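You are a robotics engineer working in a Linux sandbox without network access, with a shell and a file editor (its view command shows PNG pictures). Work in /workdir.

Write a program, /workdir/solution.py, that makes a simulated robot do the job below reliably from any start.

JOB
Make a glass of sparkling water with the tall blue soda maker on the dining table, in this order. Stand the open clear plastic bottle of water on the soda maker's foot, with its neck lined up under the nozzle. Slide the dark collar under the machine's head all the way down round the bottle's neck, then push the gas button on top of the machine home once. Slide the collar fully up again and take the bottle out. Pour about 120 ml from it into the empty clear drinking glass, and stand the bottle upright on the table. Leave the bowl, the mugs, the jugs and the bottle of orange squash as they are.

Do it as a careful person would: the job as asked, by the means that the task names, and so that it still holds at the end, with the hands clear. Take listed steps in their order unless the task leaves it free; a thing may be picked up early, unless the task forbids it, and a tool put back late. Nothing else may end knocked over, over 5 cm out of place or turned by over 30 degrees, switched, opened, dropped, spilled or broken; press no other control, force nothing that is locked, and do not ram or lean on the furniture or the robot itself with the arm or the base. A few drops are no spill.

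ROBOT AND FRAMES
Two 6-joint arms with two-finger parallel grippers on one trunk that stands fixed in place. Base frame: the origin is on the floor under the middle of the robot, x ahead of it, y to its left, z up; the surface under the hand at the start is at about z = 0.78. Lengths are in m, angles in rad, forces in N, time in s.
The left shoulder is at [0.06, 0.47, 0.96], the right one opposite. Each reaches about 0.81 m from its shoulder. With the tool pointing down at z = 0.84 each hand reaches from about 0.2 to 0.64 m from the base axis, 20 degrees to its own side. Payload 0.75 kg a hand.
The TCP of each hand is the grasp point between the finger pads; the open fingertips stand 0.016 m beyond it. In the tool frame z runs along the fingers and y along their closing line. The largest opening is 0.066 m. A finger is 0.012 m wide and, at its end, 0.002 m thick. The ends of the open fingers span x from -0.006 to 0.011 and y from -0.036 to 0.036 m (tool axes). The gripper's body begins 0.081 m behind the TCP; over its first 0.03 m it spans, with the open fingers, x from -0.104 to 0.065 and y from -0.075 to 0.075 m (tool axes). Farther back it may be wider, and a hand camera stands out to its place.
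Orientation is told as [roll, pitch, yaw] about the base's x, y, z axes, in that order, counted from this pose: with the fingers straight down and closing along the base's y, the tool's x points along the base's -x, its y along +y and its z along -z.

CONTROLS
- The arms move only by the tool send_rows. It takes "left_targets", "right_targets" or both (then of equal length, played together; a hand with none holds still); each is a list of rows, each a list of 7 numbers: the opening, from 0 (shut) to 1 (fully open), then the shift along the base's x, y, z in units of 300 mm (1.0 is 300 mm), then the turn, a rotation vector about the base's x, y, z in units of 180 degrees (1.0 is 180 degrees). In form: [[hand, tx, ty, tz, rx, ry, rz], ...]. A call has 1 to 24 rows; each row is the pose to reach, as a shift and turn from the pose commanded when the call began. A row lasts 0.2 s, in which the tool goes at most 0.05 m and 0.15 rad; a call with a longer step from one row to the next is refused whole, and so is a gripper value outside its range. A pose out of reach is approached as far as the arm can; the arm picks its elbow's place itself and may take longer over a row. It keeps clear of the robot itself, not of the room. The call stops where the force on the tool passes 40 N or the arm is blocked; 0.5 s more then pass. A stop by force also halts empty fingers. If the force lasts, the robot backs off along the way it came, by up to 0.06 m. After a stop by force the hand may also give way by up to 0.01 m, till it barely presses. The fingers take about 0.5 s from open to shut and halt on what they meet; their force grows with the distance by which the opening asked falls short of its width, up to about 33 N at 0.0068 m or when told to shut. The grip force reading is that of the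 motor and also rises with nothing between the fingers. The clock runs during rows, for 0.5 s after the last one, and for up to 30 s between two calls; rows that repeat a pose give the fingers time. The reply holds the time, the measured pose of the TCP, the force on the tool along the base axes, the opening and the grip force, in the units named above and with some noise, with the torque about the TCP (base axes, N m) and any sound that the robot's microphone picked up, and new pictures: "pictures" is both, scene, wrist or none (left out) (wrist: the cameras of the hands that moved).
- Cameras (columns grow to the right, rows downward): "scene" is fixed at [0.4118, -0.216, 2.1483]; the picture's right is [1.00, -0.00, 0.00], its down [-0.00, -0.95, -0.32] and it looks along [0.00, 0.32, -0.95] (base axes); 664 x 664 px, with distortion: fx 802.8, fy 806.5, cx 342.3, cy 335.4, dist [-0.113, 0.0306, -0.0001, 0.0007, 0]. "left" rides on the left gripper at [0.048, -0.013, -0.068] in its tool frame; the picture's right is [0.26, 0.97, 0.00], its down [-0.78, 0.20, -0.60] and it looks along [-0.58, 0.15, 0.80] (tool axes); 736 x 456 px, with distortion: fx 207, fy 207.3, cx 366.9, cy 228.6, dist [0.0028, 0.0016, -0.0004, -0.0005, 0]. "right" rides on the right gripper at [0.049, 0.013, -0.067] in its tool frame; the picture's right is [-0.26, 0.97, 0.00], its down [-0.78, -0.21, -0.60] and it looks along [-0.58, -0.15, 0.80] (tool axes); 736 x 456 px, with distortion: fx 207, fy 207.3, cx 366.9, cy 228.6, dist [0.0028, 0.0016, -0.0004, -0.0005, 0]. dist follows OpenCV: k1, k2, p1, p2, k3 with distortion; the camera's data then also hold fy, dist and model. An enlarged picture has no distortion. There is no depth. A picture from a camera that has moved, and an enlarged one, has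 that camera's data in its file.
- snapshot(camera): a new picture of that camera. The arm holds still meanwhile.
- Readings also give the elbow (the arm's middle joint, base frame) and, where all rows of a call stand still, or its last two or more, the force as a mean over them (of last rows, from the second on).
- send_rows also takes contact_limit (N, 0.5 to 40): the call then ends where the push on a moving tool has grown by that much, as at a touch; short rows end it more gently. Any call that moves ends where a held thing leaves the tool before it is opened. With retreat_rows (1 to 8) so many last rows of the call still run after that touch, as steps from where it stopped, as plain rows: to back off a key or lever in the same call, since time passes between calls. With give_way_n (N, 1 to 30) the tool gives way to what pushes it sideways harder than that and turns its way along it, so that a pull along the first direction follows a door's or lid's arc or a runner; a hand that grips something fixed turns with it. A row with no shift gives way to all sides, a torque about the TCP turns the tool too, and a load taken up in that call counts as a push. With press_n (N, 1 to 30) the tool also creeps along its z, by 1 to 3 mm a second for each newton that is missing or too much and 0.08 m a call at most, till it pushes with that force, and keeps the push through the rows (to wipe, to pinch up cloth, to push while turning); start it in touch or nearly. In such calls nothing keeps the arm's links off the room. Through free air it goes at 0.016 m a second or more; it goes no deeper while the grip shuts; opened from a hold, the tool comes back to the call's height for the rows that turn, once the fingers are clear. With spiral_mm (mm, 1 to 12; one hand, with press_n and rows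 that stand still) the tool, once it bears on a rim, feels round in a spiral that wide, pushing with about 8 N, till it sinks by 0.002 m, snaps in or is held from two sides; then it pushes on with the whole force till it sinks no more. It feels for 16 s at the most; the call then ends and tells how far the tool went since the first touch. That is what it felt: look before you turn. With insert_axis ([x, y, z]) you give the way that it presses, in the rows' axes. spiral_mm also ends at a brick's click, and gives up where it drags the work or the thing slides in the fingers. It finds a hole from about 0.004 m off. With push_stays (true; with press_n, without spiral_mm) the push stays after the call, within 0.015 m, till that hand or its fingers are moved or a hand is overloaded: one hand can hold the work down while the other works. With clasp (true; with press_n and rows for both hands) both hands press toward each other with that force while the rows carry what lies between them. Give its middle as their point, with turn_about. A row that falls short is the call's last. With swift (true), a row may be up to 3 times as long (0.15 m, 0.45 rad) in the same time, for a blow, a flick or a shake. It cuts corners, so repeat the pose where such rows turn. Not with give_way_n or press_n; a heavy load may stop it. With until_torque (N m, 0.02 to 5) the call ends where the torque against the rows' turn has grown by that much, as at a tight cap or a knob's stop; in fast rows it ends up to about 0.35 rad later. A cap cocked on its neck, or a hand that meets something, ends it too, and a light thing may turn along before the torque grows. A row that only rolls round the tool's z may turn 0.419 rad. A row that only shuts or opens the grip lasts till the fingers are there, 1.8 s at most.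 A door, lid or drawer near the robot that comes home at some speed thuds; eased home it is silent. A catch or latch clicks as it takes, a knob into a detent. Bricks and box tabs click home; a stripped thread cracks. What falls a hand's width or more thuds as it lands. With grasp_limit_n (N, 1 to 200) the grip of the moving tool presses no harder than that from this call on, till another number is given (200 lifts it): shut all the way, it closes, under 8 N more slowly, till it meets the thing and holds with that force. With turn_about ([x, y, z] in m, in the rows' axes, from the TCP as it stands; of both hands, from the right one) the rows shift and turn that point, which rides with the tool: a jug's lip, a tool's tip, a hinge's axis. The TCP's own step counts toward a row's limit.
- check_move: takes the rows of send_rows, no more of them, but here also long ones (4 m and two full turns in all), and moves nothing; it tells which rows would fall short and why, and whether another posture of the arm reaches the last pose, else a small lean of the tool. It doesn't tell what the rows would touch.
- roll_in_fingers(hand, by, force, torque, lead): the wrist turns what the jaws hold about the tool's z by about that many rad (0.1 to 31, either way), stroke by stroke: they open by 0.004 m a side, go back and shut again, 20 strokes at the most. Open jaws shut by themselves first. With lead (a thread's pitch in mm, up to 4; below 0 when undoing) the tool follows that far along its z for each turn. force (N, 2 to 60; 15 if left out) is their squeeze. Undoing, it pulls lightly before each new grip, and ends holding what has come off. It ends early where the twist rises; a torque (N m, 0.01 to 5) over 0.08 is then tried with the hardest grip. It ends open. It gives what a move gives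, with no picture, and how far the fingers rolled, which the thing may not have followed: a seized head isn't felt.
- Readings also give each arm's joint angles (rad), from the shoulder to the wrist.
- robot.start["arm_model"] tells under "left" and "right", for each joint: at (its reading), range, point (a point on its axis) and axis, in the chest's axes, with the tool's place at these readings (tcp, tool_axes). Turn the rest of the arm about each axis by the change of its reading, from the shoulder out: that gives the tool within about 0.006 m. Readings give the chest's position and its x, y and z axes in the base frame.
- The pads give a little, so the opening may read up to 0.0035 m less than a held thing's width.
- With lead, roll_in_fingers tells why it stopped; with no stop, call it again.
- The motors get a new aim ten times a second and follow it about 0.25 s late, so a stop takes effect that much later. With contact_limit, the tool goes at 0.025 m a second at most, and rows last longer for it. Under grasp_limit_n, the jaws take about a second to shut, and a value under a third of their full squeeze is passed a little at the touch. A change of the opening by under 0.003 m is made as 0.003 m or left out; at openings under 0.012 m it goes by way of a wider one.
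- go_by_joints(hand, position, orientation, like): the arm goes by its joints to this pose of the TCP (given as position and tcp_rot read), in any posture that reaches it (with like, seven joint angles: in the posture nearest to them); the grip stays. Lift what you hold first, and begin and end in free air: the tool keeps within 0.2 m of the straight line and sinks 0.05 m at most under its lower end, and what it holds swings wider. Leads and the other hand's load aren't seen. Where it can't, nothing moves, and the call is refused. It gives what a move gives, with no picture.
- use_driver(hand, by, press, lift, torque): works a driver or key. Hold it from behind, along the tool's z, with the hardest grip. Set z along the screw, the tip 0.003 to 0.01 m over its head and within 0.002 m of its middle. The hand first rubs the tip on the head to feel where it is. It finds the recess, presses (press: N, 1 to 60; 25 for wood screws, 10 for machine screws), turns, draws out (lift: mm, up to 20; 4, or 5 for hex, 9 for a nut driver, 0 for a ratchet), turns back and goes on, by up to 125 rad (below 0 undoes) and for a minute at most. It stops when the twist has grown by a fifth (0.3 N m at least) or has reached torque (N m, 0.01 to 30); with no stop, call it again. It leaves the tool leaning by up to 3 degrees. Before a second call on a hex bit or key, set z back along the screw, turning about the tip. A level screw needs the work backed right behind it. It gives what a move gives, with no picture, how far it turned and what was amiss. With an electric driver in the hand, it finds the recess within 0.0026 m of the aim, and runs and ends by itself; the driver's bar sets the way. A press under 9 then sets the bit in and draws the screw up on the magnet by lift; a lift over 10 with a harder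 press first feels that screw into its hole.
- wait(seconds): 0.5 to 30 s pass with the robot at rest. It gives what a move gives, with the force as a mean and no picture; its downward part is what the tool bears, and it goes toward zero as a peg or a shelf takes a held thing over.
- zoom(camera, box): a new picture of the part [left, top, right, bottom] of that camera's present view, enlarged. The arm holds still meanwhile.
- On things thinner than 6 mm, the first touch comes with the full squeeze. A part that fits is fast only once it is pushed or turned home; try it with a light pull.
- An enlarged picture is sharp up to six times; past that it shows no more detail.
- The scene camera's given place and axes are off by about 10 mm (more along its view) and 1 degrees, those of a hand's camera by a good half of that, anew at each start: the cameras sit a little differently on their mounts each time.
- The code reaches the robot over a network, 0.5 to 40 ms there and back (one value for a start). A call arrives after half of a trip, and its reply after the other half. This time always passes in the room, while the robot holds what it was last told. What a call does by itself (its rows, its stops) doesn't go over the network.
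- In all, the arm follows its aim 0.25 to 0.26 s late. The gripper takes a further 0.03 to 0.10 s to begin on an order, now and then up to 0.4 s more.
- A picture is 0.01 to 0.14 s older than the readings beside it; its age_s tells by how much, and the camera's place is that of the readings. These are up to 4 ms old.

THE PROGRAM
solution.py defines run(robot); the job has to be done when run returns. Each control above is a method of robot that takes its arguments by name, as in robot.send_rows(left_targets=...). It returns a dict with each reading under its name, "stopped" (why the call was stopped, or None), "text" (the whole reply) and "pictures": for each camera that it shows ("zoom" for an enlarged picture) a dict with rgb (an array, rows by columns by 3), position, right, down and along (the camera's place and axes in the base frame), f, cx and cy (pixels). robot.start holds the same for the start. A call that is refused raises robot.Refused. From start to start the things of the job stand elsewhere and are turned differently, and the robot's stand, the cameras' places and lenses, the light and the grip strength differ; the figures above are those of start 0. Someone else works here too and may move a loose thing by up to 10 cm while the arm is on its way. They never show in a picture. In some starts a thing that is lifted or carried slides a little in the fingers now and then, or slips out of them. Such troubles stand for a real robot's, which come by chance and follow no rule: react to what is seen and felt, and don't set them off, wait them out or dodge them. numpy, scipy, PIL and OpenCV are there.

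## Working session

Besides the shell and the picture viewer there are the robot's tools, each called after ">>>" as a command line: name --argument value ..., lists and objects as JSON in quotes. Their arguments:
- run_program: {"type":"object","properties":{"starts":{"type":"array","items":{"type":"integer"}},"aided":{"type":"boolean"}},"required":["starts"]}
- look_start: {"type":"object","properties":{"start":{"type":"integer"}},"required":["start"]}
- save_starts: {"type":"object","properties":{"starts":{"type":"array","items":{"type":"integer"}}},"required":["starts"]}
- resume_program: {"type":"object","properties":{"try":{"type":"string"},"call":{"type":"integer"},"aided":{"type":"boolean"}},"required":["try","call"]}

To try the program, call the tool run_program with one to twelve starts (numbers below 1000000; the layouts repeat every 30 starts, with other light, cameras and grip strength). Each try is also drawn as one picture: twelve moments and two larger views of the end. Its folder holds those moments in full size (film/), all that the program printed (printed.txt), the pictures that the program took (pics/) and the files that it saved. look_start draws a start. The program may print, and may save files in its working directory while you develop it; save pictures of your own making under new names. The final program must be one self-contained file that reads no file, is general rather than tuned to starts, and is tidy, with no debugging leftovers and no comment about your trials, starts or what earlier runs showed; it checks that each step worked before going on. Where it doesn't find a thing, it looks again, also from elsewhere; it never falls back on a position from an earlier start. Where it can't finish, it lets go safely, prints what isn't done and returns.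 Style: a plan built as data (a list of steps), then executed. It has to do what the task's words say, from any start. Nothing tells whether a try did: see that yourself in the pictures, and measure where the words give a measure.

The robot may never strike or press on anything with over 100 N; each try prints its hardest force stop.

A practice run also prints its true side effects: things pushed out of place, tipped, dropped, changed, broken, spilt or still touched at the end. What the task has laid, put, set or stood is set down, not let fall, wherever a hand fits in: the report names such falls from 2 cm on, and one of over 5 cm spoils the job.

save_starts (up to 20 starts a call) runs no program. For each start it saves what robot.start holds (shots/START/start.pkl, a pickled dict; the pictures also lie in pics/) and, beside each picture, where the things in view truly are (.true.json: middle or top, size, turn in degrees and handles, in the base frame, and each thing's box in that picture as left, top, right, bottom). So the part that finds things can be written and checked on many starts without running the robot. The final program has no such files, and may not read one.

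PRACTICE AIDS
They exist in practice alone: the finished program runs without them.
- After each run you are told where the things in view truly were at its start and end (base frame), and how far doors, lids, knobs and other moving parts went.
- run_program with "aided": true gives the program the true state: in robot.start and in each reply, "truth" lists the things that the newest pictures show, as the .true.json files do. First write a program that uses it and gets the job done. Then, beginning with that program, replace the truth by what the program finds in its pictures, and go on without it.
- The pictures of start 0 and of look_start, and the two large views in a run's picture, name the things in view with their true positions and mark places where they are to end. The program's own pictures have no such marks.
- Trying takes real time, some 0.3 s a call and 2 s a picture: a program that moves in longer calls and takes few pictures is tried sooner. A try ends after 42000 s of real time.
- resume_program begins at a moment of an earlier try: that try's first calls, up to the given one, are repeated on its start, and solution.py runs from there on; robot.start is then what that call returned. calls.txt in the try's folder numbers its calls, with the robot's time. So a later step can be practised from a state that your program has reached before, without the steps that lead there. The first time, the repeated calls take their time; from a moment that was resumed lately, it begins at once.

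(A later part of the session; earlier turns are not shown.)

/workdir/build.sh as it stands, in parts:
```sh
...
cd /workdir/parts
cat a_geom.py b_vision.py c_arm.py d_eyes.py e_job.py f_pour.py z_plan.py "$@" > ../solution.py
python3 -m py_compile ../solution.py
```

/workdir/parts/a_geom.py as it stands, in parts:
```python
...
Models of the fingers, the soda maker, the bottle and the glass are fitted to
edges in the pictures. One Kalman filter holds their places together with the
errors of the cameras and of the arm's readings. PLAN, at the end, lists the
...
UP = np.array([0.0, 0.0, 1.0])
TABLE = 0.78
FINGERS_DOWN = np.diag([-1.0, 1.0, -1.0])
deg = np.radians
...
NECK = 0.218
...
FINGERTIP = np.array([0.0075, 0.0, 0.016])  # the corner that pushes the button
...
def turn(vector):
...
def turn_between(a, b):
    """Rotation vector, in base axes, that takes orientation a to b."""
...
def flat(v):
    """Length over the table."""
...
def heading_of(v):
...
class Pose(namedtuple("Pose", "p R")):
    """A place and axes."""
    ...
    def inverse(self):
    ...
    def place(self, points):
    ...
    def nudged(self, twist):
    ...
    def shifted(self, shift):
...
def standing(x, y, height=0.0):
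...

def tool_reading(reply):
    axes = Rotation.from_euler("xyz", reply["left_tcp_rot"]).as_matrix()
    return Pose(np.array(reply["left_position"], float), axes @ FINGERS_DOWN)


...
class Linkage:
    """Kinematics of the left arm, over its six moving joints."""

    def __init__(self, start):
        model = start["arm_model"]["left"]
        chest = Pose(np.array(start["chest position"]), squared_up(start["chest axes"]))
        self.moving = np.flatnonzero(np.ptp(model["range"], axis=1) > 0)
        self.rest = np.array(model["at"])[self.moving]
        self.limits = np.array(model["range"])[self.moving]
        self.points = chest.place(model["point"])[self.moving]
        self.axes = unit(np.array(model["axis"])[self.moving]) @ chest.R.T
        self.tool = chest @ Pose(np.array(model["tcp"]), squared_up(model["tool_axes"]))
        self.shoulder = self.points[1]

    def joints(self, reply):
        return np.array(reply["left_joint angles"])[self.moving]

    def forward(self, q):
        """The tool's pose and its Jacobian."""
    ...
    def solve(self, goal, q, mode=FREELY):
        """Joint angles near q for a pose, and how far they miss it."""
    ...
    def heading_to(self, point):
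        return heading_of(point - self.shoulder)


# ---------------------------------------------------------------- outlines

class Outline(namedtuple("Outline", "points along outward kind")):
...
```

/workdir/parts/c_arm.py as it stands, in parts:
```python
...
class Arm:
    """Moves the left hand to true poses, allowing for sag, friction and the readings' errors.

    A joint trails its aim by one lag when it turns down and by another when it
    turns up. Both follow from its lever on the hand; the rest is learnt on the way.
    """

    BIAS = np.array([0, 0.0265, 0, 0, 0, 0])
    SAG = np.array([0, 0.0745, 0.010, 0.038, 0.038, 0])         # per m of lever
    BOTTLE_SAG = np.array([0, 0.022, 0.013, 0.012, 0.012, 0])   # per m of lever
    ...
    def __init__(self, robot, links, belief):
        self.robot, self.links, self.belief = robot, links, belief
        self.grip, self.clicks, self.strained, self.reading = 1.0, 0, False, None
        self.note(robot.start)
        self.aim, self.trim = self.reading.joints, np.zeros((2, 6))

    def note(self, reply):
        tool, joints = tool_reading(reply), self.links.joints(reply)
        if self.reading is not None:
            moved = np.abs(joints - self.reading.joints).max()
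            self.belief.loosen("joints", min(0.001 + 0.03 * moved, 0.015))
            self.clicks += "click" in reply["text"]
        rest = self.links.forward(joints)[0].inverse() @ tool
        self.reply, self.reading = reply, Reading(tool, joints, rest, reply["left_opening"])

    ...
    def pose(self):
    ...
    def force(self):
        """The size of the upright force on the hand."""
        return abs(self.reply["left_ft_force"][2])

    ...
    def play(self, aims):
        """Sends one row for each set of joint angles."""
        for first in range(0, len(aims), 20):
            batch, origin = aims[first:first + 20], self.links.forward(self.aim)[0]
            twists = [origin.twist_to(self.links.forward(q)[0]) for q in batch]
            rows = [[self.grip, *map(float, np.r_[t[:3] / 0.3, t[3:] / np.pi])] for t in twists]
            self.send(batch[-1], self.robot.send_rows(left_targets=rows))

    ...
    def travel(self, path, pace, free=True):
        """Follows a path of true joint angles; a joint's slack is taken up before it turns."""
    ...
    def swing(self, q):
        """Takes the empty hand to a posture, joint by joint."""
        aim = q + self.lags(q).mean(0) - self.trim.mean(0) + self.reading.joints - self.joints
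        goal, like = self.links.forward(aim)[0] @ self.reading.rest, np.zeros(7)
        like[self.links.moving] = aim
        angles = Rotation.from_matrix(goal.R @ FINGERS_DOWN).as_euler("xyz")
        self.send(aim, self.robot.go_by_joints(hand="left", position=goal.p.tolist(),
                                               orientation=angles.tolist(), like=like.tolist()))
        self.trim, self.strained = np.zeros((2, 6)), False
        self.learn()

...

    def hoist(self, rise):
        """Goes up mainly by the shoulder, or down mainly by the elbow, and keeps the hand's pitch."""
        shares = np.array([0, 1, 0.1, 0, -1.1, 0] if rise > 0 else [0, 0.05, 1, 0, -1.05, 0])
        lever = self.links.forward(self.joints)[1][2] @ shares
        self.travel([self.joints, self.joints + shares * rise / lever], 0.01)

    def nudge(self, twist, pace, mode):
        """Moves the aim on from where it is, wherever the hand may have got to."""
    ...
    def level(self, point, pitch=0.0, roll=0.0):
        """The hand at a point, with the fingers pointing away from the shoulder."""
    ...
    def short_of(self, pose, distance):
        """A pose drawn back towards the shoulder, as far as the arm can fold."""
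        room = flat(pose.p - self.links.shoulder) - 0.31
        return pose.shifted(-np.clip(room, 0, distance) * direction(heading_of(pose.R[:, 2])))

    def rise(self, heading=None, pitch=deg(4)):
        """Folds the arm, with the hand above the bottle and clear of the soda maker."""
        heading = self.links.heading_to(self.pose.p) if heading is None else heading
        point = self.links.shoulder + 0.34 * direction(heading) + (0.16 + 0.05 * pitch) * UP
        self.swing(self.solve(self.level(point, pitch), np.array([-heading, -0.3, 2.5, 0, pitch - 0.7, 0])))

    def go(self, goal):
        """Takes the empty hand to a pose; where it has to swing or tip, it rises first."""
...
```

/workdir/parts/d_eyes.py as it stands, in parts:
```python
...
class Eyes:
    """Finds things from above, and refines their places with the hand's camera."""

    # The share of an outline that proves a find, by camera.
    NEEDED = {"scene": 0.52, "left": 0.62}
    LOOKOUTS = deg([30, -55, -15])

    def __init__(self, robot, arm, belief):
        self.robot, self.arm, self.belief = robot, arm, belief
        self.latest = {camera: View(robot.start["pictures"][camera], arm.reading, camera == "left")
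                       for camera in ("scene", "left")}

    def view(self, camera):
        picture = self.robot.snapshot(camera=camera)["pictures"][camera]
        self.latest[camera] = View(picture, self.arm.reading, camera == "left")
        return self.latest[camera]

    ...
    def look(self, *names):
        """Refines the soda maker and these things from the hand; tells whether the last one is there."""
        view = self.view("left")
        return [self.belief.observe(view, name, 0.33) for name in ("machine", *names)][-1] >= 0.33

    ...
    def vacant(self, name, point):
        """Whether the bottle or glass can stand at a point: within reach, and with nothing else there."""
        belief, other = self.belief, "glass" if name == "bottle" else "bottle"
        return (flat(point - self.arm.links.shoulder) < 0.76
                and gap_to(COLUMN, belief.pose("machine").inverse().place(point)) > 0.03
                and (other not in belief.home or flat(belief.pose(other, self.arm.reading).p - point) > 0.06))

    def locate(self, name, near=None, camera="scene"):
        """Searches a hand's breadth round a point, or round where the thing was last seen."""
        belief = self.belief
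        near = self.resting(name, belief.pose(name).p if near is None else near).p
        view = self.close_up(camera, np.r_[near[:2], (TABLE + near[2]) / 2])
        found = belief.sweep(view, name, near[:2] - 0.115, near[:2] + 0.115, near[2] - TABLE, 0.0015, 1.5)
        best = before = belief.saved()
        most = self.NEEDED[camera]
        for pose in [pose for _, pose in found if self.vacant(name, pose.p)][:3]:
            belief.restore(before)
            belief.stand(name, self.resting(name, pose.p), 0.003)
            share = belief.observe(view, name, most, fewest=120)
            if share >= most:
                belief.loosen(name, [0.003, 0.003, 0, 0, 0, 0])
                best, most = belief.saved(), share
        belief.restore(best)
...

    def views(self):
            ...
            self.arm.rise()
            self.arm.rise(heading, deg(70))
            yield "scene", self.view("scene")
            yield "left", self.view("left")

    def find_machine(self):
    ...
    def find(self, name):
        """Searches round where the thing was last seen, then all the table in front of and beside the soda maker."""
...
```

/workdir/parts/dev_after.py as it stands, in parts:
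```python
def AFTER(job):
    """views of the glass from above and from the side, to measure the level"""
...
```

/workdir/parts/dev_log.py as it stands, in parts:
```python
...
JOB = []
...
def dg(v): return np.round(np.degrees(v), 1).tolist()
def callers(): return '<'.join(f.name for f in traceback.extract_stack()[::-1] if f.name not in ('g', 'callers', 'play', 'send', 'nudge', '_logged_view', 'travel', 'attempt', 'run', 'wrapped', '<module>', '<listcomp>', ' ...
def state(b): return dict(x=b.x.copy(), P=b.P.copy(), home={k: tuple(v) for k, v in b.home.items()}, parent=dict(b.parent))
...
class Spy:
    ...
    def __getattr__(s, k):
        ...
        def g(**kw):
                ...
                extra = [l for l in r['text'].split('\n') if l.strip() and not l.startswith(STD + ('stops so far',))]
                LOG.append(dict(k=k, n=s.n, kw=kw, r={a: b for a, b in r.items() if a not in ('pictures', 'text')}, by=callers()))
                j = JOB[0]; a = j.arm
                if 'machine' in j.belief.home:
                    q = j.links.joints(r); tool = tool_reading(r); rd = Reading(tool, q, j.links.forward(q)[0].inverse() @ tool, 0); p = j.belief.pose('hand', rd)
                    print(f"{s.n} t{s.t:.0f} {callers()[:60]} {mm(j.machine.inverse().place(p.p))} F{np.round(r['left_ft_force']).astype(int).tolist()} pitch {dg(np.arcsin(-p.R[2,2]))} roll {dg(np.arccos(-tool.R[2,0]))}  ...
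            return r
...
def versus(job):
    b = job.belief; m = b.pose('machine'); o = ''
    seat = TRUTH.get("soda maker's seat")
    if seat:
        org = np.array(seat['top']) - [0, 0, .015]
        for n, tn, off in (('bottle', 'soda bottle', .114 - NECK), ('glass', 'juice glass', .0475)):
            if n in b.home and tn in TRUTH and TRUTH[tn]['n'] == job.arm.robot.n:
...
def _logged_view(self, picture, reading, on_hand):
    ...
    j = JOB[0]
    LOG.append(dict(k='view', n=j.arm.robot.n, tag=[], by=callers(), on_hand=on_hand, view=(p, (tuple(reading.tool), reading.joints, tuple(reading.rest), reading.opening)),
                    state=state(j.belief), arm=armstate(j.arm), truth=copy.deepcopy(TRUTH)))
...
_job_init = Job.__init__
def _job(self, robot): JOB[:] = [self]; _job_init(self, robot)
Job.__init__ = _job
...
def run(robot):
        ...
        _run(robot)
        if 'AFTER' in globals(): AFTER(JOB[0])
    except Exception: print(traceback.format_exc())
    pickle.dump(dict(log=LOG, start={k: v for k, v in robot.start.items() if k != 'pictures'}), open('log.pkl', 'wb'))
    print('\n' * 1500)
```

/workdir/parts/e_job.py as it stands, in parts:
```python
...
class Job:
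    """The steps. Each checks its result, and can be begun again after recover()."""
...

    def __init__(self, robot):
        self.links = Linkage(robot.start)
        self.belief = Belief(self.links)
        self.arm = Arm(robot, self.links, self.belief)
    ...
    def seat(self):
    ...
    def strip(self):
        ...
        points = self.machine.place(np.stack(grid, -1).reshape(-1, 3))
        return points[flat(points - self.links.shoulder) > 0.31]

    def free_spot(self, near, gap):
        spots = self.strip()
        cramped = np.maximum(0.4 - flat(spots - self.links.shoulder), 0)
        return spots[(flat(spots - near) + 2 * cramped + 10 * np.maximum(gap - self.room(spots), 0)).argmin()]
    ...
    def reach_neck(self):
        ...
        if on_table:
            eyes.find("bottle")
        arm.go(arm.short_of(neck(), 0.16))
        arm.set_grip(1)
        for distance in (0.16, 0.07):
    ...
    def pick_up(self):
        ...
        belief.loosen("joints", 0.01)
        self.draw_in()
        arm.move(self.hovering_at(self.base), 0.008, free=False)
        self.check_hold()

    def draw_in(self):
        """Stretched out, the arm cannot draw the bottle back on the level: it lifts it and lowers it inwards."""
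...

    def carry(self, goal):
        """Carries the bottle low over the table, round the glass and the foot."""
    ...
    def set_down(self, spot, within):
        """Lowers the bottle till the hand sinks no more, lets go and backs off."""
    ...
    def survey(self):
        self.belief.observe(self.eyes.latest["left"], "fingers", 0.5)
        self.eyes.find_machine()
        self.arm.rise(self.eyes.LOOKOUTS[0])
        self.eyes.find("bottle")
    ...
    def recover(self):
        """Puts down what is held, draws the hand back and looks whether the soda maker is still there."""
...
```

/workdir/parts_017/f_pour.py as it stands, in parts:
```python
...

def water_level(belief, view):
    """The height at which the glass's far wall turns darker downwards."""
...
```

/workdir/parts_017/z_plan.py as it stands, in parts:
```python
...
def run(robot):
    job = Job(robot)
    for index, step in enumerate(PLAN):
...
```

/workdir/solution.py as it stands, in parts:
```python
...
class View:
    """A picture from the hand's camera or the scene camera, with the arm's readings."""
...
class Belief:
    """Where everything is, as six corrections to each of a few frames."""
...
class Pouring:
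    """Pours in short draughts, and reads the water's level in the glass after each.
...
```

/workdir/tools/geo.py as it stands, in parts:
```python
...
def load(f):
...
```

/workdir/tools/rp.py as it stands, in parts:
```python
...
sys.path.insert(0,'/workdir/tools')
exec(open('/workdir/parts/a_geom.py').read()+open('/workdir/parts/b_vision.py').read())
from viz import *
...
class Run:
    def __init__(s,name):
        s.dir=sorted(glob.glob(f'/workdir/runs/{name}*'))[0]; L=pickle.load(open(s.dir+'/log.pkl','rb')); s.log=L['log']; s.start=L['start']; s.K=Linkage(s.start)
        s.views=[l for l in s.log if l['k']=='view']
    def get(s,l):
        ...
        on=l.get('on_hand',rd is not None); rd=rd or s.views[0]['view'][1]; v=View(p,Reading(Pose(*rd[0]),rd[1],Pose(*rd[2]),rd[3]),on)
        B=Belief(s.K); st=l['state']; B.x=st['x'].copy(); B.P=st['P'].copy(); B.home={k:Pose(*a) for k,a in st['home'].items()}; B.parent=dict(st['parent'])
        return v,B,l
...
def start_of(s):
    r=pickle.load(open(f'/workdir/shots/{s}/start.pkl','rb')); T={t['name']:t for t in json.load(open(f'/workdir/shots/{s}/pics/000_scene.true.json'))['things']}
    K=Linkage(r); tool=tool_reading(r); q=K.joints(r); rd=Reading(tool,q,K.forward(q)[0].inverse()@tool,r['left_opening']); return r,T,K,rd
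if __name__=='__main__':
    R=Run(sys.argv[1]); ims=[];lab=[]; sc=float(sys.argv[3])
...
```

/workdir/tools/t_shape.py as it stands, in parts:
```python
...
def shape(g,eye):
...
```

View /workdir/view/a.png

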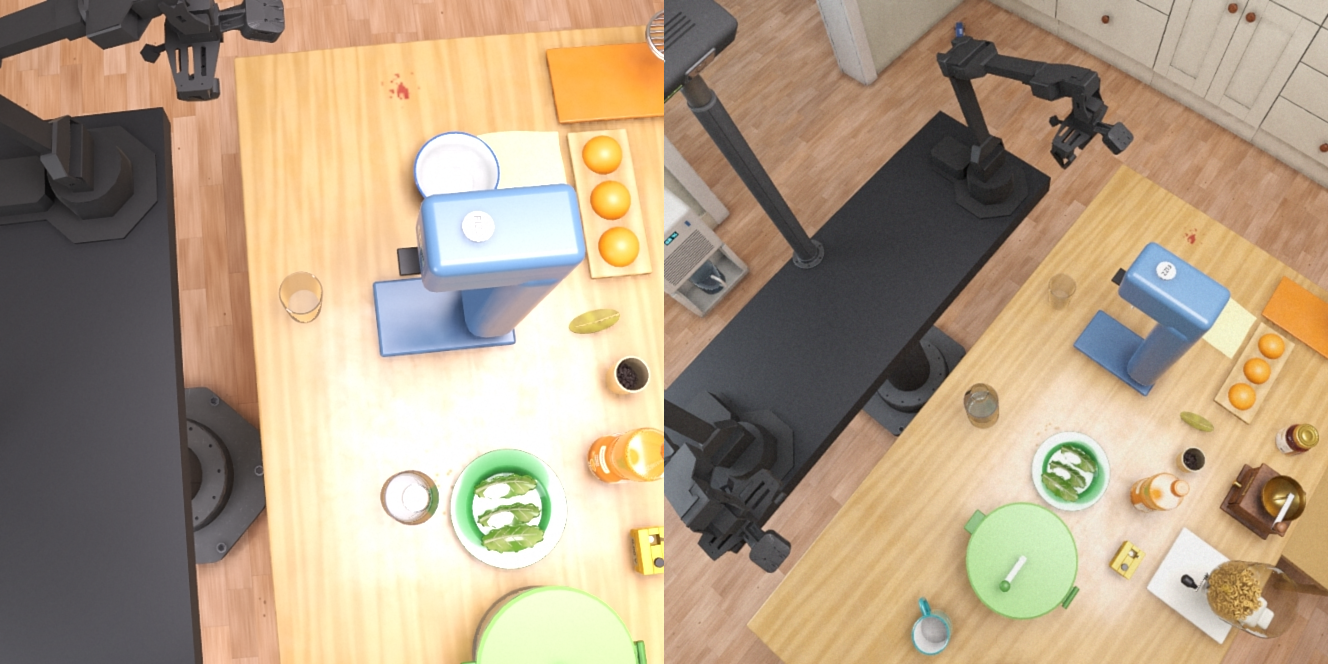

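```bash
cd /workdir; python3 - <<'E'
def sub(f,a,b,n=1):
    s=open(f).read(); assert s.count(a)==n,(f,a,s.count(a)); open(f,'w').write(s.replace(a,b))
f='parts/a_geom.py'
sub(f,'''def tool_reading(reply):
    axes = Rotation.from_euler("xyz", reply["left_tcp_rot"]).as_matrix()
    return Pose(np.array(reply["left_position"], float), axes @ FINGERS_DOWN)
''','''def tool_reading(reply, side):
    axes = Rotation.from_euler("xyz", reply[f"{side}_tcp_rot"]).as_matrix()
    return Pose(np.array(reply[f"{side}_position"], float), axes @ FINGERS_DOWN)
''')
sub(f,'''    """Kinematics of the left arm, over its six moving joints."""

    def __init__(self, start):
        model = start["arm_model"]["left"]
''','''    """Kinematics of an arm, over its six moving joints."""

    def __init__(self, start, side):
        self.side, self.outwards, model = side, {"left": 1, "right": -1}[side], start["arm_model"][side]
''')
sub(f,'reply["left_joint angles"]','reply[f"{self.side}_joint angles"]')
sub(f,'''        return heading_of(point - self.shoulder)
''','''        return heading_of(point - self.shoulder)

    def reach_to(self, points):
        return flat(points - self.shoulder)
''')
f='parts/c_arm.py'
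sub(f,'Moves the left hand to true poses','Moves a hand to true poses')
sub(f,"        self.robot, self.links, self.belief = robot, links, belief\n","        self.robot, self.links, self.belief, self.side = robot, links, belief, links.side\n")
sub(f,'tool_reading(reply), self','tool_reading(reply, self.side), self')
sub(f,'reply["left_opening"]','reply[f"{self.side}_opening"]')
sub(f,'self.reply["left_ft_force"]','self.reply[f"{self.side}_ft_force"]')
sub(f,'send_rows(left_targets=rows)','send_rows(**{f"{self.side}_targets": rows})')
sub(f,'hand="left"','hand=self.side')
sub(f,'''    def hoist(self, rise):
        """Goes up mainly by the shoulder, or down mainly by the elbow, and keeps the hand's pitch."""
        shares = np.array([0, 1, 0.1, 0, -1.1, 0] if rise > 0 else [0, 0.05, 1, 0, -1.05, 0])
        lever = self.links.forward(self.joints)[1][2] @ shares
        self.travel([self.joints, self.joints + shares * rise / lever], 0.01)

''','')
sub(f,'room = flat(pose.p - self.links.shoulder) - 0.31','room = self.links.reach_to(pose.p) - 0.31')
sub(f,'''        self.swing(self.solve(self.level(point, pitch), np.array([-heading, -0.3, 2.5, 0, pitch - 0.7, 0])))
''','''        folded = np.array([-self.links.outwards * heading, -0.3, 2.5, 0, pitch - 0.7, 0])
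        self.swing(self.solve(self.level(point, pitch), folded))

    def park(self):
        """Takes the hand out of the other arm's way and out of the scene camera's."""
        self.rise()
        self.rise(self.links.outwards * deg(30))
''')
f='parts/d_eyes.py'
sub(f,'''    # The share of an outline that proves a find, by camera.
    NEEDED = {"scene": 0.52, "left": 0.62}
    LOOKOUTS = deg([30, -55, -15])
''','''    LOOKOUTS = deg([-55, -15, 30])  # headings, outwards
''')
sub(f,'''        self.latest = {camera: View(robot.start["pictures"][camera], arm.reading, camera == "left")
                       for camera in ("scene", "left")}
''','''        self.latest = {camera: View(robot.start["pictures"][camera], arm.reading, camera != "scene")
                       for camera in ("scene", arm.side)}
''')
sub(f,'View(picture, self.arm.reading, camera == "left")','View(picture, self.arm.reading, camera != "scene")')
sub(f,'view = self.view("left")','view = self.view(self.arm.side)')
sub(f,'flat(point - self.arm.links.shoulder) < 0.76','self.arm.links.reach_to(point) < 0.95')
sub(f,'most = self.NEEDED[camera]','most = 0.62 if view.on_hand else 0.52')
sub(f,'''            self.arm.rise(heading, deg(70))
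            yield "scene", self.view("scene")
            yield "left", self.view("left")
''','''            self.arm.rise(self.arm.links.outwards * heading, deg(70))
            for camera in ("scene", self.arm.side):
                yield camera, self.view(camera)
''')
f='parts/e_job.py'
sub(f,'''    def __init__(self, robot):
        self.links = Linkage(robot.start)
''','''    def __init__(self, robot, side, helper=None):
        self.helper = helper
        self.links = Linkage(robot.start, side)
''')
sub(f,'''    ASIDE =''','''    LIFTING_REACH = 0.65  # farther out, the shoulder may be too weak to lift the bottle
    ASIDE =''')
sub(f,'return points[flat(points - self.links.shoulder) > 0.31]','return points[self.links.reach_to(points) > 0.31]')
sub(f,'0.4 - flat(spots - self.links.shoulder)','0.4 - self.links.reach_to(spots)')
s=open(f).read(); a=s.index('    def draw_in'); b=s.index('    def carry'); s=s[:a]+'''    def fetch(self):
        """Has the other arm bring the bottle nearer, if it stands too far out and nearer to that arm."""
        helper = self.helper
        if not helper or self.links.reach_to(self.base) < max(self.LIFTING_REACH, helper.links.reach_to(self.base)):
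            return
        self.arm.park()
        try:
            helper.survey()
            helper.pick_up()
            spot = helper.free_spot(np.array([self.seat[0] - 0.2, 0, TABLE]), 0.05)
            helper.carry(spot)
            helper.set_down(spot, 0.008)
        except Failed:
            helper.recover()
            raise
        finally:
            helper.arm.park()
        self.eyes.find("bottle")

'''+s[b:]; open(f,'w').write(s)
sub(f,'''        self.draw_in()
''','')
sub(f,'''            eyes.find("bottle")
        arm.go(''','''            eyes.find("bottle")
            self.fetch()
        arm.go(''')
sub(f,'self.eyes.latest["left"]','self.eyes.latest[self.arm.side]')
sub(f,'self.arm.rise(self.eyes.LOOKOUTS[0])','self.arm.rise(self.links.outwards * deg(30))')
sub('parts/z_plan.py','job = Job(robot)','job = Job(robot, "left", helper=Job(robot, "right"))')
f='parts/dev_log.py'
sub(f,"tool = tool_reading(r);","tool = tool_reading(r, a.side);")
sub(f,"r['left_ft_force']","r[a.side + '_ft_force']")
sub(f,"r['left_opening']","r[a.side + '_opening']")
sub(f,"by=callers()))\n                j = JOB[0]","by=callers(), side=JOB[0].arm.side))\n                j = JOB[0]")
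sub(f,"on_hand=on_hand, view=","on_hand=on_hand, side=j.links.side, view=")
sub(f,"def _job(self, robot): JOB[:] = [self]; _job_init(self, robot)","""class Own:
    def __init__(s, robot, job): s._r = robot; s._j = job
    def __getattr__(s, k): JOB[:] = [s._j]; return getattr(s._r, k)
MAIN = []
def _job(self, robot, *a, **k): JOB[:] = MAIN[:] = [self]; _job_init(self, Own(robot, self), *a, **k)""")
sub(f,"AFTER(JOB[0])","AFTER(MAIN[0])")
f='tools/rp.py'
sub(f,"s.K=Linkage(s.start)","s.K=Linkage(s.start,'left'); s.KR=Linkage(s.start,'right')")
sub(f,"B=Belief(s.K)","B=Belief(s.KR if l.get('side')=='right' else s.K)")
sub(f,"K=Linkage(r); tool=tool_reading(r)","K=Linkage(r,'left'); tool=tool_reading(r,'left')")
E
cat > tools/mock.py <<'E'
"kinematic smoke test of solution.py: no physics, vision stubbed by the truth"
import sys,pickle,json,os
os.chdir('/tmp')
src=open('/workdir/solution.py').read()
G={'__name__':'solution'}; exec(compile(src.replace("print('\\n' * 1500)","pass"),'solution.py','exec'),G); globals().update({k:v for k,v in G.items() if not k.startswith('__')})
class Limb:
    def __init__(s,start,side):
        s.K=Linkage(start,side); s.q=s.K.joints(start); s.rest=s.K.forward(s.q)[0].inverse()@tool_reading(start,side); s.cmd=s.K.forward(s.q)[0]; s.op=.066
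class Robot:
    class Refused(Exception): pass
    def __init__(s,n,script=None):
        s.start=pickle.load(open(f'/workdir/shots/{n}/start.pkl','rb')); s.T={t['name']:t for t in json.load(open(f'/workdir/shots/{n}/pics/000_scene.true.json'))['things']}
        s.A={k:Limb(s.start,k) for k in ('left','right')}; s.t=0; s.n=0; s.script=script or {}; s.worst=9
        s.seat=np.array(s.T["soda maker's seat"]['top']); s.bottle=np.array(s.T['soda bottle']['centre'])
    def reply(s,text='',stopped=None):
        s.n+=1; o=dict(clock=s.t,text=text,stopped=stopped,pictures={})
        for k,a in s.A.items():
            t=a.K.forward(a.q)[0]@a.rest; q=np.array(s.start[k+'_joint angles']); q[a.K.moving]=a.q
            o.update({k+'_position':t.p.tolist(),k+'_tcp_rot':Rotation.from_matrix(t.R@FINGERS_DOWN).as_euler('xyz').tolist(),k+'_joint angles':q.tolist(),k+'_opening':a.op,k+'_ft_force':[0,0,0]})
            if a.op==.0342: s.bottle=t.p
        return o
    def send_rows(s,left_targets=None,right_targets=None):
        rows=left_targets or right_targets; a=s.A['left' if left_targets else 'right']
        assert 1<=len(rows)<=24; o=a.cmd; last=np.zeros(6); text=''
        for r in rows:
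            tw=np.r_[np.array(r[1:4])*.3,np.array(r[4:])*np.pi]; assert np.linalg.norm(tw[:3]-last[:3])<.05 and np.linalg.norm(turn_between(turn(last[3:]),turn(tw[3:])))<.15,(tw,last); last=tw
            a.cmd=o.nudged(tw); c=a.cmd; fl=TABLE+NECK+.015*(flat(c.p-s.seat)<.06); c=c.shifted(UP*max(0,fl-c.p[2])) if a.op==.0342 and c.R[2,0]<-.99 else c; c=Pose(np.r_[c.p[:2],np.clip(c.p[2],TABLE+.2465,TABLE+.3415)],c.R) if a.op==.006 else c; a.q,miss=a.K.solve(c,a.q); s.t+=.2; assert miss<.01,miss
            s.worst=min(s.worst,np.abs(a.q[:,None]-a.K.limits).min())
        p=a.cmd.p; s.t+=.5
        if r[0]>0: a.op=.066*r[0]
        elif a.op>.035: a.op=.0342 if abs(a.cmd.R[2,0])>.8 and p[2]<1.05 else .006 if p[2]<1.14 else 0
        if p[2]>1.2 and flat(p-s.seat)<.04 and a.cmd.place(FINGERTIP)[2]<1.236: text='heard: click'
        if s.script.get('slip')==s.n: a.op=0; return s.reply(stopped='the held thing left')
        if s.script.get('halt')==s.n: return s.reply(stopped='force')
        return s.reply(text)
    def go_by_joints(s,hand,position,orientation,like):
        a=s.A[hand]; g=Pose(np.array(position),Rotation.from_euler('xyz',orientation).as_matrix()@FINGERS_DOWN)@a.rest.inverse(); a.q,miss=a.K.solve(g,np.array(like)[a.K.moving]); assert miss<.002; a.cmd=g; s.t+=3; return s.reply()
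    def wait(s,seconds): s.t+=seconds; return s.reply()
    def snapshot(s,camera):
        p=dict(s.start['pictures'][camera])
        if camera!='scene':
            a=s.A[camera]; c=a.K.forward(a.q)[0]@a.rest@tool_reading(s.start,camera).inverse()@Pose(np.array(p['position']),np.array([p['right'],p['down'],p['along']]).T); p.update(position=c.p,right=c.R[:,0],down=c.R[:,1],along=c.R[:,2])
        return dict(s.reply(),pictures={camera:p})
    def zoom(s,camera,box):
        h,w=s.start['pictures'][camera]['rgb'].shape[:2]; assert 0<=box[0]<box[2]<=w and 0<=box[1]<box[3]<=h,box
        return dict(s.reply(),pictures={'zoom':s.snapshot(camera)['pictures'][camera]})
def test(n,script=None):
    r=Robot(n,script)
    def sweep(self,view,name,low,high,height=0,*a):
        p=np.array({'machine':r.seat,'bottle':r.bottle,'glass':r.T['juice glass']['centre']}[name])[:2]
        return [(1,standing(*p,height))] if np.all((p>low)&(p<high)) else []
    Belief.sweep=sweep; Belief.fit=lambda self,view,name,x,*a,**k:(self.x,self.P,np.ones(200)); Belief.snap=lambda self,v,n,x:x
    if hasattr(Pouring,'water_level'):
        Pouring.water_level=lambda self,*a: max(.004,.004+(np.degrees(self.depth)-84.3)*.011)
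    G['run'](r); print('== start',n,'t',round(r.t),'calls',r.n,'limit margin',round(r.worst,2))
if __name__=='__main__':
    for n in sys.argv[1].split(','): test(int(n),eval(sys.argv[2]) if len(sys.argv)>2 else None)
E
./build.sh dev_log.py dev_after.py dev_pour.py;  python3 tools/mock.py 6,0 | grep  "Done\|Try\|==\|Err\|File"; python3 tools/mock.py 6 | head -50 | cut -c1-150
```

```text
Done: find the soda maker, the bottle and the glass.
Done: pour 120 ml into the glass.
Done: stand the bottle on the table.
== start 6 t 227 calls 246 limit margin 0.36
Done: find the soda maker, the bottle and the glass.
Done: pour 120 ml into the glass.
Done: stand the bottle on the table.
== start 0 t 175 calls 192 limit margin 0.35
2 t3 swing<rise<survey [-234.9, 440.5, 347.0] F[0, 0, 0] pitch 3.4 roll 3.4 op 0.066
   4 locate ('bottle',) -> 0.0 [1.0, 1.0]
   5 locate ('bottle',) -> 1.0 [1.0] base [-64.0, -295.0, 0.0]
   7 locate ('glass',) -> 1.0 [1.0]
8 t6 swing<rise<survey [-226.4, 115.4, 347.0] F[0, 0, 0] pitch 3.4 roll 3.4 op 0.066
   9 look () -> 1.0 [1.0]
Done: find the soda maker, the bottle and the glass.
   10 locate ('bottle',) -> 1.0 [1.0] base [-64.0, -295.0, 0.0]
11 t9 swing<rise<park<fetch<reach_neck<pick_up<pour [-226.4, 115.4, 347.0] F[0, 0, 0] pitch 3.4 roll 3.4 op 0.066
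12 t12 swing<rise<park<fetch<reach_neck<pick_up<pour [-234.9, 440.5, 347.0] F[0, 0, 0] pitch 3.4 roll 3.4 op 0.066
14 t15 swing<rise<survey<fetch<reach_neck<pick_up<pour [-234.9, -840.3, 347.0] F[0, 0, 0] pitch 3.4 roll 3.4 op 0.066
   16 locate ('bottle',) -> 0.0 [1.0, 1.0]
   17 locate ('bottle',) -> 1.0 [1.0] base [-64.0, -295.0, 0.0]
   19 locate ('glass',) -> 1.0 [1.0]
20 t18 swing<rise<survey<fetch<reach_neck<pick_up<pour [-318.6, -402.6, 347.0] F[0, 0, 0] pitch 3.4 roll 3.4 op 0.066
   21 look () -> 1.0 [1.0]
   22 locate ('bottle',) -> 1.0 [1.0] base [-64.0, -295.0, 0.0]
23 t21 swing<rise<go<reach_neck<pick_up<fetch<reach_neck<pick_up<po [-318.6, -402.6, 347.0] F[0, 0, 0] pitch 3.4 roll 3.4 op 0.066
24 t24 swing<rise<go<reach_neck<pick_up<fetch<reach_neck<pick_up<po [-264.5, -456.3, 347.0] F[0, 0, 0] pitch 3.4 roll 3.4 op 0.066
25 t26 move<go<reach_neck<pick_up<fetch<reach_neck<pick_up<pour [-186.5, -393.5, 220.4] F[0, 0, 0] pitch -0.8 roll 0.8 op 0.066
26 t27 move<settle<reach_neck<pick_up<fetch<reach_neck<pick_up<pour [-190.8, -397.0, 226.1] F[0, 0, 0] pitch -1.0 roll 1.0 op 0.066
27 t28 move<settle<reach_neck<pick_up<fetch<reach_neck<pick_up<pour [-186.7, -393.7, 209.8] F[0, 0, 0] pitch 1.0 roll 1.0 op 0.066
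28 t29 move<settle<reach_neck<pick_up<fetch<reach_neck<pick_up<pour [-190.9, -397.1, 226.1] F[0, 0, 0] pitch -1.0 roll 1.0 op 0.066
29 t30 move<settle<reach_neck<pick_up<fetch<reach_neck<pick_up<pour [-186.7, -393.7, 209.8] F[0, 0, 0] pitch 1.0 roll 1.0 op 0.066
30 t31 move<settle<reach_neck<pick_up<fetch<reach_neck<pick_up<pour [-190.9, -397.1, 226.1] F[0, 0, 0] pitch -1.0 roll 1.0 op 0.066
   31 locate ('bottle',) -> 1.0 [1.0] base [-64.0, -295.0, 0.0]
   32 look ('bottle',) -> 1.0 [1.0, 1.0] base [-64.0, -295.0, 0.0]
33 t33 move<settle<reach_neck<pick_up<fetch<reach_neck<pick_up<pour [-116.7, -337.4, 210.1] F[0, 0, 0] pitch 0.7 roll 0.7 op 0.066
34 t35 move<settle<reach_neck<pick_up<fetch<reach_neck<pick_up<pour [-119.6, -339.7, 233.9] F[0, 0, 0] pitch -1.7 roll 1.7 op 0.066
35 t36 move<settle<reach_neck<pick_up<fetch<reach_neck<pick_up<pour [-117.9, -338.3, 202.1] F[0, 0, 0] pitch 1.7 roll 1.7 op 0.066
36 t37 move<settle<reach_neck<pick_up<fetch<reach_neck<pick_up<pour [-119.6, -339.7, 234.0] F[0, 0, 0] pitch -1.7 roll 1.7 op 0.066
37 t39 move<settle<reach_neck<pick_up<fetch<reach_neck<pick_up<pour [-117.9, -338.3, 202.0] F[0, 0, 0] pitch 1.7 roll 1.7 op 0.066
   38 locate ('bottle',) -> 1.0 [1.0] base [-64.0, -295.0, 0.0]
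   39 look ('bottle',) -> 1.0 [1.0, 1.0] base [-64.0, -295.0, 0.0]
40 t40 move<glide<reach_neck<pick_up<fetch<reach_neck<pick_up<pour [-98.7, -322.9, 210.7] F[0, 0, 0] pitch 0.7 roll 0.7 op 0.066
41 t41 move<glide<reach_neck<pick_up<fetch<reach_neck<pick_up<pour [-81.9, -309.4, 213.2] F[0, 0, 0] pitch 0.5 roll 0.5 op 0.066
42 t42 move<glide<reach_neck<pick_up<fetch<reach_neck<pick_up<pour [-64.0, -295.0, 218.6] F[0, 0, 0] pitch -0.1 roll 0.1 op 0.066
   43 look ('bottle',) -> 1.0 [1.0, 1.0] base [-64.0, -295.0, 0.0]
44 t43 set_grip<pick_up<fetch<reach_neck<pick_up<pour [-64.0, -295.0, 218.6] F[0, 0, 0] pitch -0.1 roll 0.1 op 0.0342
45 t45 move<pick_up<fetch<reach_neck<pick_up<pour [-66.4, -297.0, 276.5] F[0, 0, 0] pitch -3.4 roll 3.4 op 0.0342
   46 look ('bottle',) -> 1.0 [1.0, 1.0] base [-56.5, -289.0, 58.2] held [0.6, 0.0, 0.0] [0.0, 0.1] lean [-2.6, -2.1]
47 t47 move<settle<carry<fetch<reach_neck<pick_up<pour [-56.5, -289.0, 254.7] F[0, 0, 0] pitch -1.3 roll 1.3 op 0.0342
48 t48 move<settle<carry<fetch<reach_neck<pick_up<pour [-57.6, -289.8, 240.6] F[0, 0, 0] pitch 0.3 roll 0.3 op 0.0342
49 t50 move<carry<fetch<reach_neck<pick_up<pour [-132.9, -247.0, 271.2] F[0, 0, 0] pitch -3.0 roll 3.0 op 0.0342
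   50 look ('bottle',) -> 1.0 [1.0, 1.0] base [-125.1, -238.8, 52.9] held [0.6, 0.0, 0.0] [0.0, 0.1] lean [-2.0, -2.2]
51 t52 move<carry<fetch<reach_neck<pick_up<pour [-199.0, -198.6, 223.9] F[0, 0, 0] pitch 1.9 roll 1.9 op 0.0342
   52 look ('bottle',) -> 1.0 [1.0, 1.0] base [-203.3, -204.7, 5.4] held [0.6, 0.0, 0.0] [0.0, 0.1] lean [1.1, 1.6]
53 t53 move<set_down<fetch<reach_neck<pick_up<pour [-199.0, -198.6, 220.5] F[0, 0, 0] pitch 1.9 roll 1.9 op 0.0342
54 t54 move<push<set_down<fetch<reach_neck<pick_up<pour [-199.0, -198.5, 218.5] F[0, 0, 0] pitch 1.9 roll 1.9 op 0.0342
55 t55 push<set_down<fetch<reach_neck<pick_up<pour [-199.0, -198.5, 218.0] F[0, 0, 0] pitch 1.9 roll 1.9 op 0.0342Exception ignored on flushing sys.stdout:
BrokenPipeError: [Errno 32] Broken pipe
```

>>> run_program --starts '[6,10,22,9]' --aided true

```text
start 6: the program ran to its end; ended at 221 s after 205 calls; force stops 0; side effects: none; picture: runs/025_start6/film.png
truly, at the start (base frame, m): soda bottle middle [0.526, -0.095, 0.894], turned -114.0 degrees; soda maker's seat top [0.59, 0.2, 0.795], turned -90.0 degrees; soda maker collar middle [0.585, 0.2, 1.15], slid to 0.0006 (shut 0.0, open 0.095); soda maker gas button middle [0.61, 0.2, 1.236], slid to -0.0 (shut 0.0, open 0.004); juice glass middle [0.391, 0.236, 0.828], turned -104.0 degrees; dining table top [0.44, -0.08, 0.78], turned 90.0 degrees
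truly, at the end (base frame, m): soda bottle middle [0.417, 0.074, 0.894], turned -93.0 degrees; soda maker's seat top [0.59, 0.2, 0.795], turned -90.0 degrees; soda maker collar middle [0.585, 0.2, 1.15], slid to 0.0006 (shut 0.0, open 0.095); soda maker gas button middle [0.61, 0.2, 1.236], slid to -0.0 (shut 0.0, open 0.004); juice glass middle [0.391, 0.236, 0.828], turned -104.0 degrees; dining table top [0.44, -0.08, 0.78], turned 90.0 degrees; soda maker middle [0.625, 0.2, 1.006], turned -90.0 degrees; morning mug middle [0.634, -0.591, 0.827], turned 150.0 degrees
truly, parts that move: soda maker collar slides from 0 (shut) to 95 (open) mm: 0.6 at the start, 0.6 to 0.6 on the way, 0.6 at the end; soda maker gas button slides from 0 (shut) to 4 (open) mm: -0 at the start, -0 to -0 on the way, -0 at the end; salad spinner lid turns from 0 (shut) to 105 (open) degrees: -0 at the start, -0 to -0 on the way, -0 at the end; salad spinner crank turns from 0 (shut) to 360 (open) degrees: -0 at the start, -0 to -0 on the way, -0 at the end; salad spinner basket turns from 0 (shut) to 360 (open) degrees: -0 at the start, -0 to -0 on the way, -0 at the end
rise<stand_bottle [-306.9, 24.7, 334.1] F[2, -3, -10] pitch 4.9 roll 7.3 op 0.0656
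   198 locate ('bottle',) -> 1.0 [0.7, 0.71, 0.71] base [-173.1, -128.4, 0.5] bottle true [-173.0, -126.0, 114.0] tilt 0 err [-0.1, -2.1, 0.5]; glass true [-199.0, 36.0, 48.0] tilt 0 err [-0.4, -2.0, -0.4]; collar 0.0006/-0.0000
Done: stand the bottle on the table.
   199 locate ('glass',) -> 1.0 [0.85, 0.84, 0.84] bottle true [-173.0, -126.0, 114.0] tilt 0 err [-0.1, -2.1, 0.5]; glass true [-199.0, 36.0, 48.0] tilt 0 err [-0.5, -2.2, -0.4]; collar 0.0006/-0.0000
201 t217 swing<rise<AFTER [-375.5, -23.4, 367.0] F[-2, 7, -9] pitch 35.1 roll 36.2 op 0.0656
202 t219 move<AFTER [-390.5, 3.6, 186.5] F[1, 2, 4] pitch 50.6 roll 51.6 op 0.0656
   203 look () -> 1.0 [0.77] bottle true [-173.0, -126.0, 114.0] tilt 0 err [-0.4, -1.9, 0.5]; glass true [-199.0, 36.0, 48.0] tilt 0 err [-0.7, -1.9, -0.4]; collar 0.0006/-0.0000
205 t221 swing<rise<AFTER [-262.9, 75.3, 359.4] F[1, -3, -8] pitch 36.3 roll 37.2 op 0.0656

start 10: the program ran to its end; ended at 317 s after 293 calls; force stops 0; side effects: none; picture: runs/025_start10/film.png
truly, at the start (base frame, m): soda bottle middle [0.495, -0.121, 0.894], turned 3.0 degrees; soda maker's seat top [0.59, 0.2, 0.795], turned -90.0 degrees; soda maker collar middle [0.585, 0.2, 1.15], slid to 0.0006 (shut 0.0, open 0.095); soda maker gas button middle [0.61, 0.2, 1.236], slid to -0.0 (shut 0.0, open 0.004); juice glass middle [0.444, 0.412, 0.828], turned 83.0 degrees; dining table top [0.44, -0.08, 0.78], turned 90.0 degrees
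truly, at the end (base frame, m): soda bottle middle [0.419, 0.07, 0.894], turned 22.0 degrees; soda maker's seat top [0.59, 0.2, 0.795], turned -90.0 degrees; soda maker collar middle [0.585, 0.2, 1.15], slid to 0.0006 (shut 0.0, open 0.095); soda maker gas button middle [0.61, 0.2, 1.236], slid to -0.0 (shut 0.0, open 0.004); juice glass middle [0.444, 0.412, 0.828], turned 83.0 degrees; dining table top [0.44, -0.08, 0.78], turned 90.0 degrees; soda maker middle [0.625, 0.2, 1.006], turned -90.0 degrees; morning mug middle [0.634, -0.591, 0.827], turned 150.0 degrees; breakfast bowl middle [0.67, 0.43, 0.81], turned 90.0 degrees; milk jug middle [0.685, -0.768, 0.85], turned -130.0 degrees
truly, parts that move: soda maker collar slides from 0 (shut) to 95 (open) mm: 0.6 at the start, 0.6 to 0.6 on the way, 0.6 at the end; soda maker gas button slides from 0 (shut) to 4 (open) mm: -0 at the start, -0 to -0 on the way, -0 at the end; salad spinner lid turns from 0 (shut) to 105 (open) degrees: -0 at the start, -0 to -0 on the way, -0 at the end; salad spinner crank turns from 0 (shut) to 360 (open) degrees: -0 at the start, -0 to -0 on the way, -0 at the end; salad spinner basket turns from 0 (shut) to 360 (open) degrees: -0 at the start, -0 to -0 on the way, -0 at the end
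and_bottle [-284.7, 12.6, 331.7] F[2, -2, -11] pitch 5.2 roll 4.1 op 0.0655
   286 locate ('bottle',) -> 1.0 [0.82, 0.82, 0.82] base [-170.7, -131.4, 0.1] bottle true [-171.0, -130.0, 114.0] tilt 0 err [0.3, -1.3, 0.1]; glass true [-146.0, 212.0, 48.0] tilt 0 err [-1.3, -1.1, -0.6]; collar 0.0006/-0.0000
Done: stand the bottle on the table.
   287 locate ('glass',) -> 1.0 [0.85, 0.85, 0.85] bottle true [-171.0, -130.0, 114.0] tilt 0 err [0.3, -1.3, 0.1]; glass true [-146.0, 212.0, 48.0] tilt 0 err [-1.3, -0.9, -0.6]; collar 0.0006/-0.0000
289 t313 swing<rise<AFTER [-229.4, 74.4, 366.7] F[-8, 5, -11] pitch 35.3 roll 33.1 op 0.0655
290 t315 move<AFTER [-284.9, 116.4, 186.5] F[-2, 0, 8] pitch 50.2 roll 48.0 op 0.0655
   291 look () -> 1.0 [0.77] bottle true [-171.0, -130.0, 114.0] tilt 0 err [0.4, -1.7, 0.1]; glass true [-146.0, 212.0, 48.0] tilt 0 err [-1.7, -1.1, -0.5]; collar 0.0006/-0.0000
293 t317 swing<rise<AFTER [-171.7, 213.6, 365.1] F[-10, 0, -11] pitch 35.2 roll 33.6 op 0.0655

start 22: the program ran to its end; ended at 235 s after 207 calls; force stops 0; side effects: none; picture: runs/025_start22/film.png
truly, at the start (base frame, m): soda bottle middle [0.528, -0.012, 0.894], turned 7.0 degrees; soda maker's seat top [0.59, 0.2, 0.795], turned -90.0 degrees; soda maker collar middle [0.585, 0.2, 1.15], slid to 0.0006 (shut 0.0, open 0.095); soda maker gas button middle [0.61, 0.2, 1.236], slid to -0.0 (shut 0.0, open 0.004); juice glass middle [0.435, 0.329, 0.828], turned -97.0 degrees; dining table top [0.44, -0.08, 0.78], turned 90.0 degrees
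truly, at the end (base frame, m): soda bottle middle [0.421, 0.076, 0.894], turned 19.0 degrees; soda maker's seat top [0.59, 0.2, 0.795], turned -90.0 degrees; soda maker collar middle [0.585, 0.2, 1.15], slid to 0.0006 (shut 0.0, open 0.095); soda maker gas button middle [0.61, 0.2, 1.236], slid to -0.0 (shut 0.0, open 0.004); juice glass middle [0.435, 0.329, 0.828], turned -97.0 degrees; dining table top [0.44, -0.08, 0.78], turned 90.0 degrees; soda maker middle [0.625, 0.2, 1.006], turned -90.0 degrees; morning mug middle [0.634, -0.591, 0.827], turned 150.0 degrees
truly, parts that move: soda maker collar slides from 0 (shut) to 95 (open) mm: 0.6 at the start, 0.6 to 0.6 on the way, 0.6 at the end; soda maker gas button slides from 0 (shut) to 4 (open) mm: -0 at the start, -0 to -0 on the way, -0 at the end; salad spinner lid turns from 0 (shut) to 105 (open) degrees: -0 at the start, -0 to -0 on the way, -0 at the end; salad spinner basket turns from 0 (shut) to 360 (open) degrees: -0 at the start, -0 to -0 on the way, -0 at the end
ise<stand_bottle [-310.3, 30.0, 335.2] F[3, -3, -11] pitch 4.9 roll 8.1 op 0.0661
   200 locate ('bottle',) -> 1.0 [0.6, 0.61, 0.6] base [-165.7, -128.7, 0.2] bottle true [-169.0, -124.0, 114.0] tilt 0 err [3.3, -4.5, 0.2]; glass true [-155.0, 129.0, 48.0] tilt 0 err [-4.4, -4.3, -0.6]; collar 0.0006/-0.0000
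Done: stand the bottle on the table.
   201 locate ('glass',) -> 1.0 [0.83, 0.83, 0.82] bottle true [-169.0, -124.0, 114.0] tilt 0 err [3.3, -4.5, 0.2]; glass true [-155.0, 129.0, 48.0] tilt 0 err [-4.5, -4.4, -0.6]; collar 0.0006/-0.0000
203 t231 swing<rise<AFTER [-316.4, 26.1, 368.3] F[-3, 7, -8] pitch 34.8 roll 37.6 op 0.0661
204 t234 move<AFTER [-338.3, 50.2, 185.9] F[-2, 0, 7] pitch 50.6 roll 53.3 op 0.0661
   205 look () -> 1.0 [0.95] bottle true [-169.0, -124.0, 114.0] tilt 0 err [3.1, -4.1, 0.2]; glass true [-155.0, 129.0, 48.0] tilt 0 err [-4.2, -4.0, -0.6]; collar 0.0006/-0.0000
207 t235 swing<rise<AFTER [-229.1, 150.1, 359.1] F[3, -2, -8] pitch 36.2 roll 38.2 op 0.0661

start 9: the program ran to its end; ended at 424 s after 405 calls; force stops 0; side effects: none; picture: runs/025_start9/film.png
truly, at the start (base frame, m): soda bottle middle [0.471, -0.087, 0.894], turned -43.0 degrees; soda maker's seat top [0.59, 0.2, 0.795], turned -90.0 degrees; soda maker collar middle [0.585, 0.2, 1.15], slid to 0.0006 (shut 0.0, open 0.095); soda maker gas button middle [0.61, 0.2, 1.236], slid to -0.0 (shut 0.0, open 0.004); juice glass middle [0.392, 0.394, 0.828], turned -8.0 degrees; dining table top [0.44, -0.08, 0.78], turned 90.0 degrees
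truly, at the end (base frame, m): soda bottle middle [0.388, 0.25, 0.894], turned -3.0 degrees; soda maker's seat top [0.59, 0.2, 0.795], turned -90.0 degrees; soda maker collar middle [0.585, 0.2, 1.15], slid to 0.0006 (shut 0.0, open 0.095); soda maker gas button middle [0.61, 0.2, 1.236], slid to -0.0 (shut 0.0, open 0.004); juice glass middle [0.392, 0.394, 0.828], turned -8.0 degrees; dining table top [0.44, -0.08, 0.78], turned 90.0 degrees; soda maker middle [0.625, 0.2, 1.006], turned -90.0 degrees; morning mug middle [0.634, -0.591, 0.827], turned 150.0 degrees; breakfast bowl middle [0.67, 0.43, 0.81], turned 90.0 degrees; salad spinner crank middle [0.71, -0.405, 0.942], turned to -0.0 degrees (shut 0.0, open 360.0)
truly, parts that move: soda maker collar slides from 0 (shut) to 95 (open) mm: 0.6 at the start, 0.6 to 0.6 on the way, 0.6 at the end; soda maker gas button slides from 0 (shut) to 4 (open) mm: -0 at the start, -0 to -0 on the way, -0 at the end; salad spinner lid turns from 0 (shut) to 105 (open) degrees: -0 at the start, -0 to -0 on the way, -0 at the end; salad spinner crank turns from 0 (shut) to 360 (open) degrees: -0 at the start, -0 to -0 on the way, -0 at the end; salad spinner basket turns from 0 (shut) to 360 (open) degrees: -0 at the start, -0 to -0 on the way, -0 at the end
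0661
396 t417 swing<rise<recover [-236.1, 117.2, 334.1] F[5, -3, -7] pitch 5.2 roll 6.2 op 0.0661
   398 look () -> 1.0 [0.74, 0.88] bottle true [-202.0, 50.0, 114.0] tilt 0 err [-4.0, 3.9, -0.5]; glass true [-198.0, 194.0, 48.0] tilt 0 err [-0.0, 0.9, -0.6]; collar 0.0006/-0.0000
Not done: pour 120 ml into the glass; stand the bottle on the table.
   399 locate ('glass',) -> 1.0 [0.88, 0.88, 0.88] bottle true [-202.0, 50.0, 114.0] tilt 0 err [-4.0, 3.9, -0.5]; glass true [-198.0, 194.0, 48.0] tilt 0 err [0.1, 0.9, -0.6]; collar 0.0006/-0.0000
401 t420 swing<rise<AFTER [-275.6, 60.4, 366.6] F[-5, 6, -10] pitch 35.0 roll 36.1 op 0.0661
402 t422 move<AFTER [-328.7, 105.1, 187.0] F[0, 1, 8] pitch 50.5 roll 51.6 op 0.0661
   403 look () -> 1.0 [0.84] bottle true [-202.0, 50.0, 114.0] tilt 0 err [-4.1, 4.2, -0.5]; glass true [-198.0, 194.0, 48.0] tilt 0 err [0.1, 1.1, -0.6]; collar 0.0006/-0.0000
405 t424 swing<rise<AFTER [-209.6, 196.1, 365.4] F[-8, 0, -10] pitch 35.4 roll 36.6 op 0.0661
```

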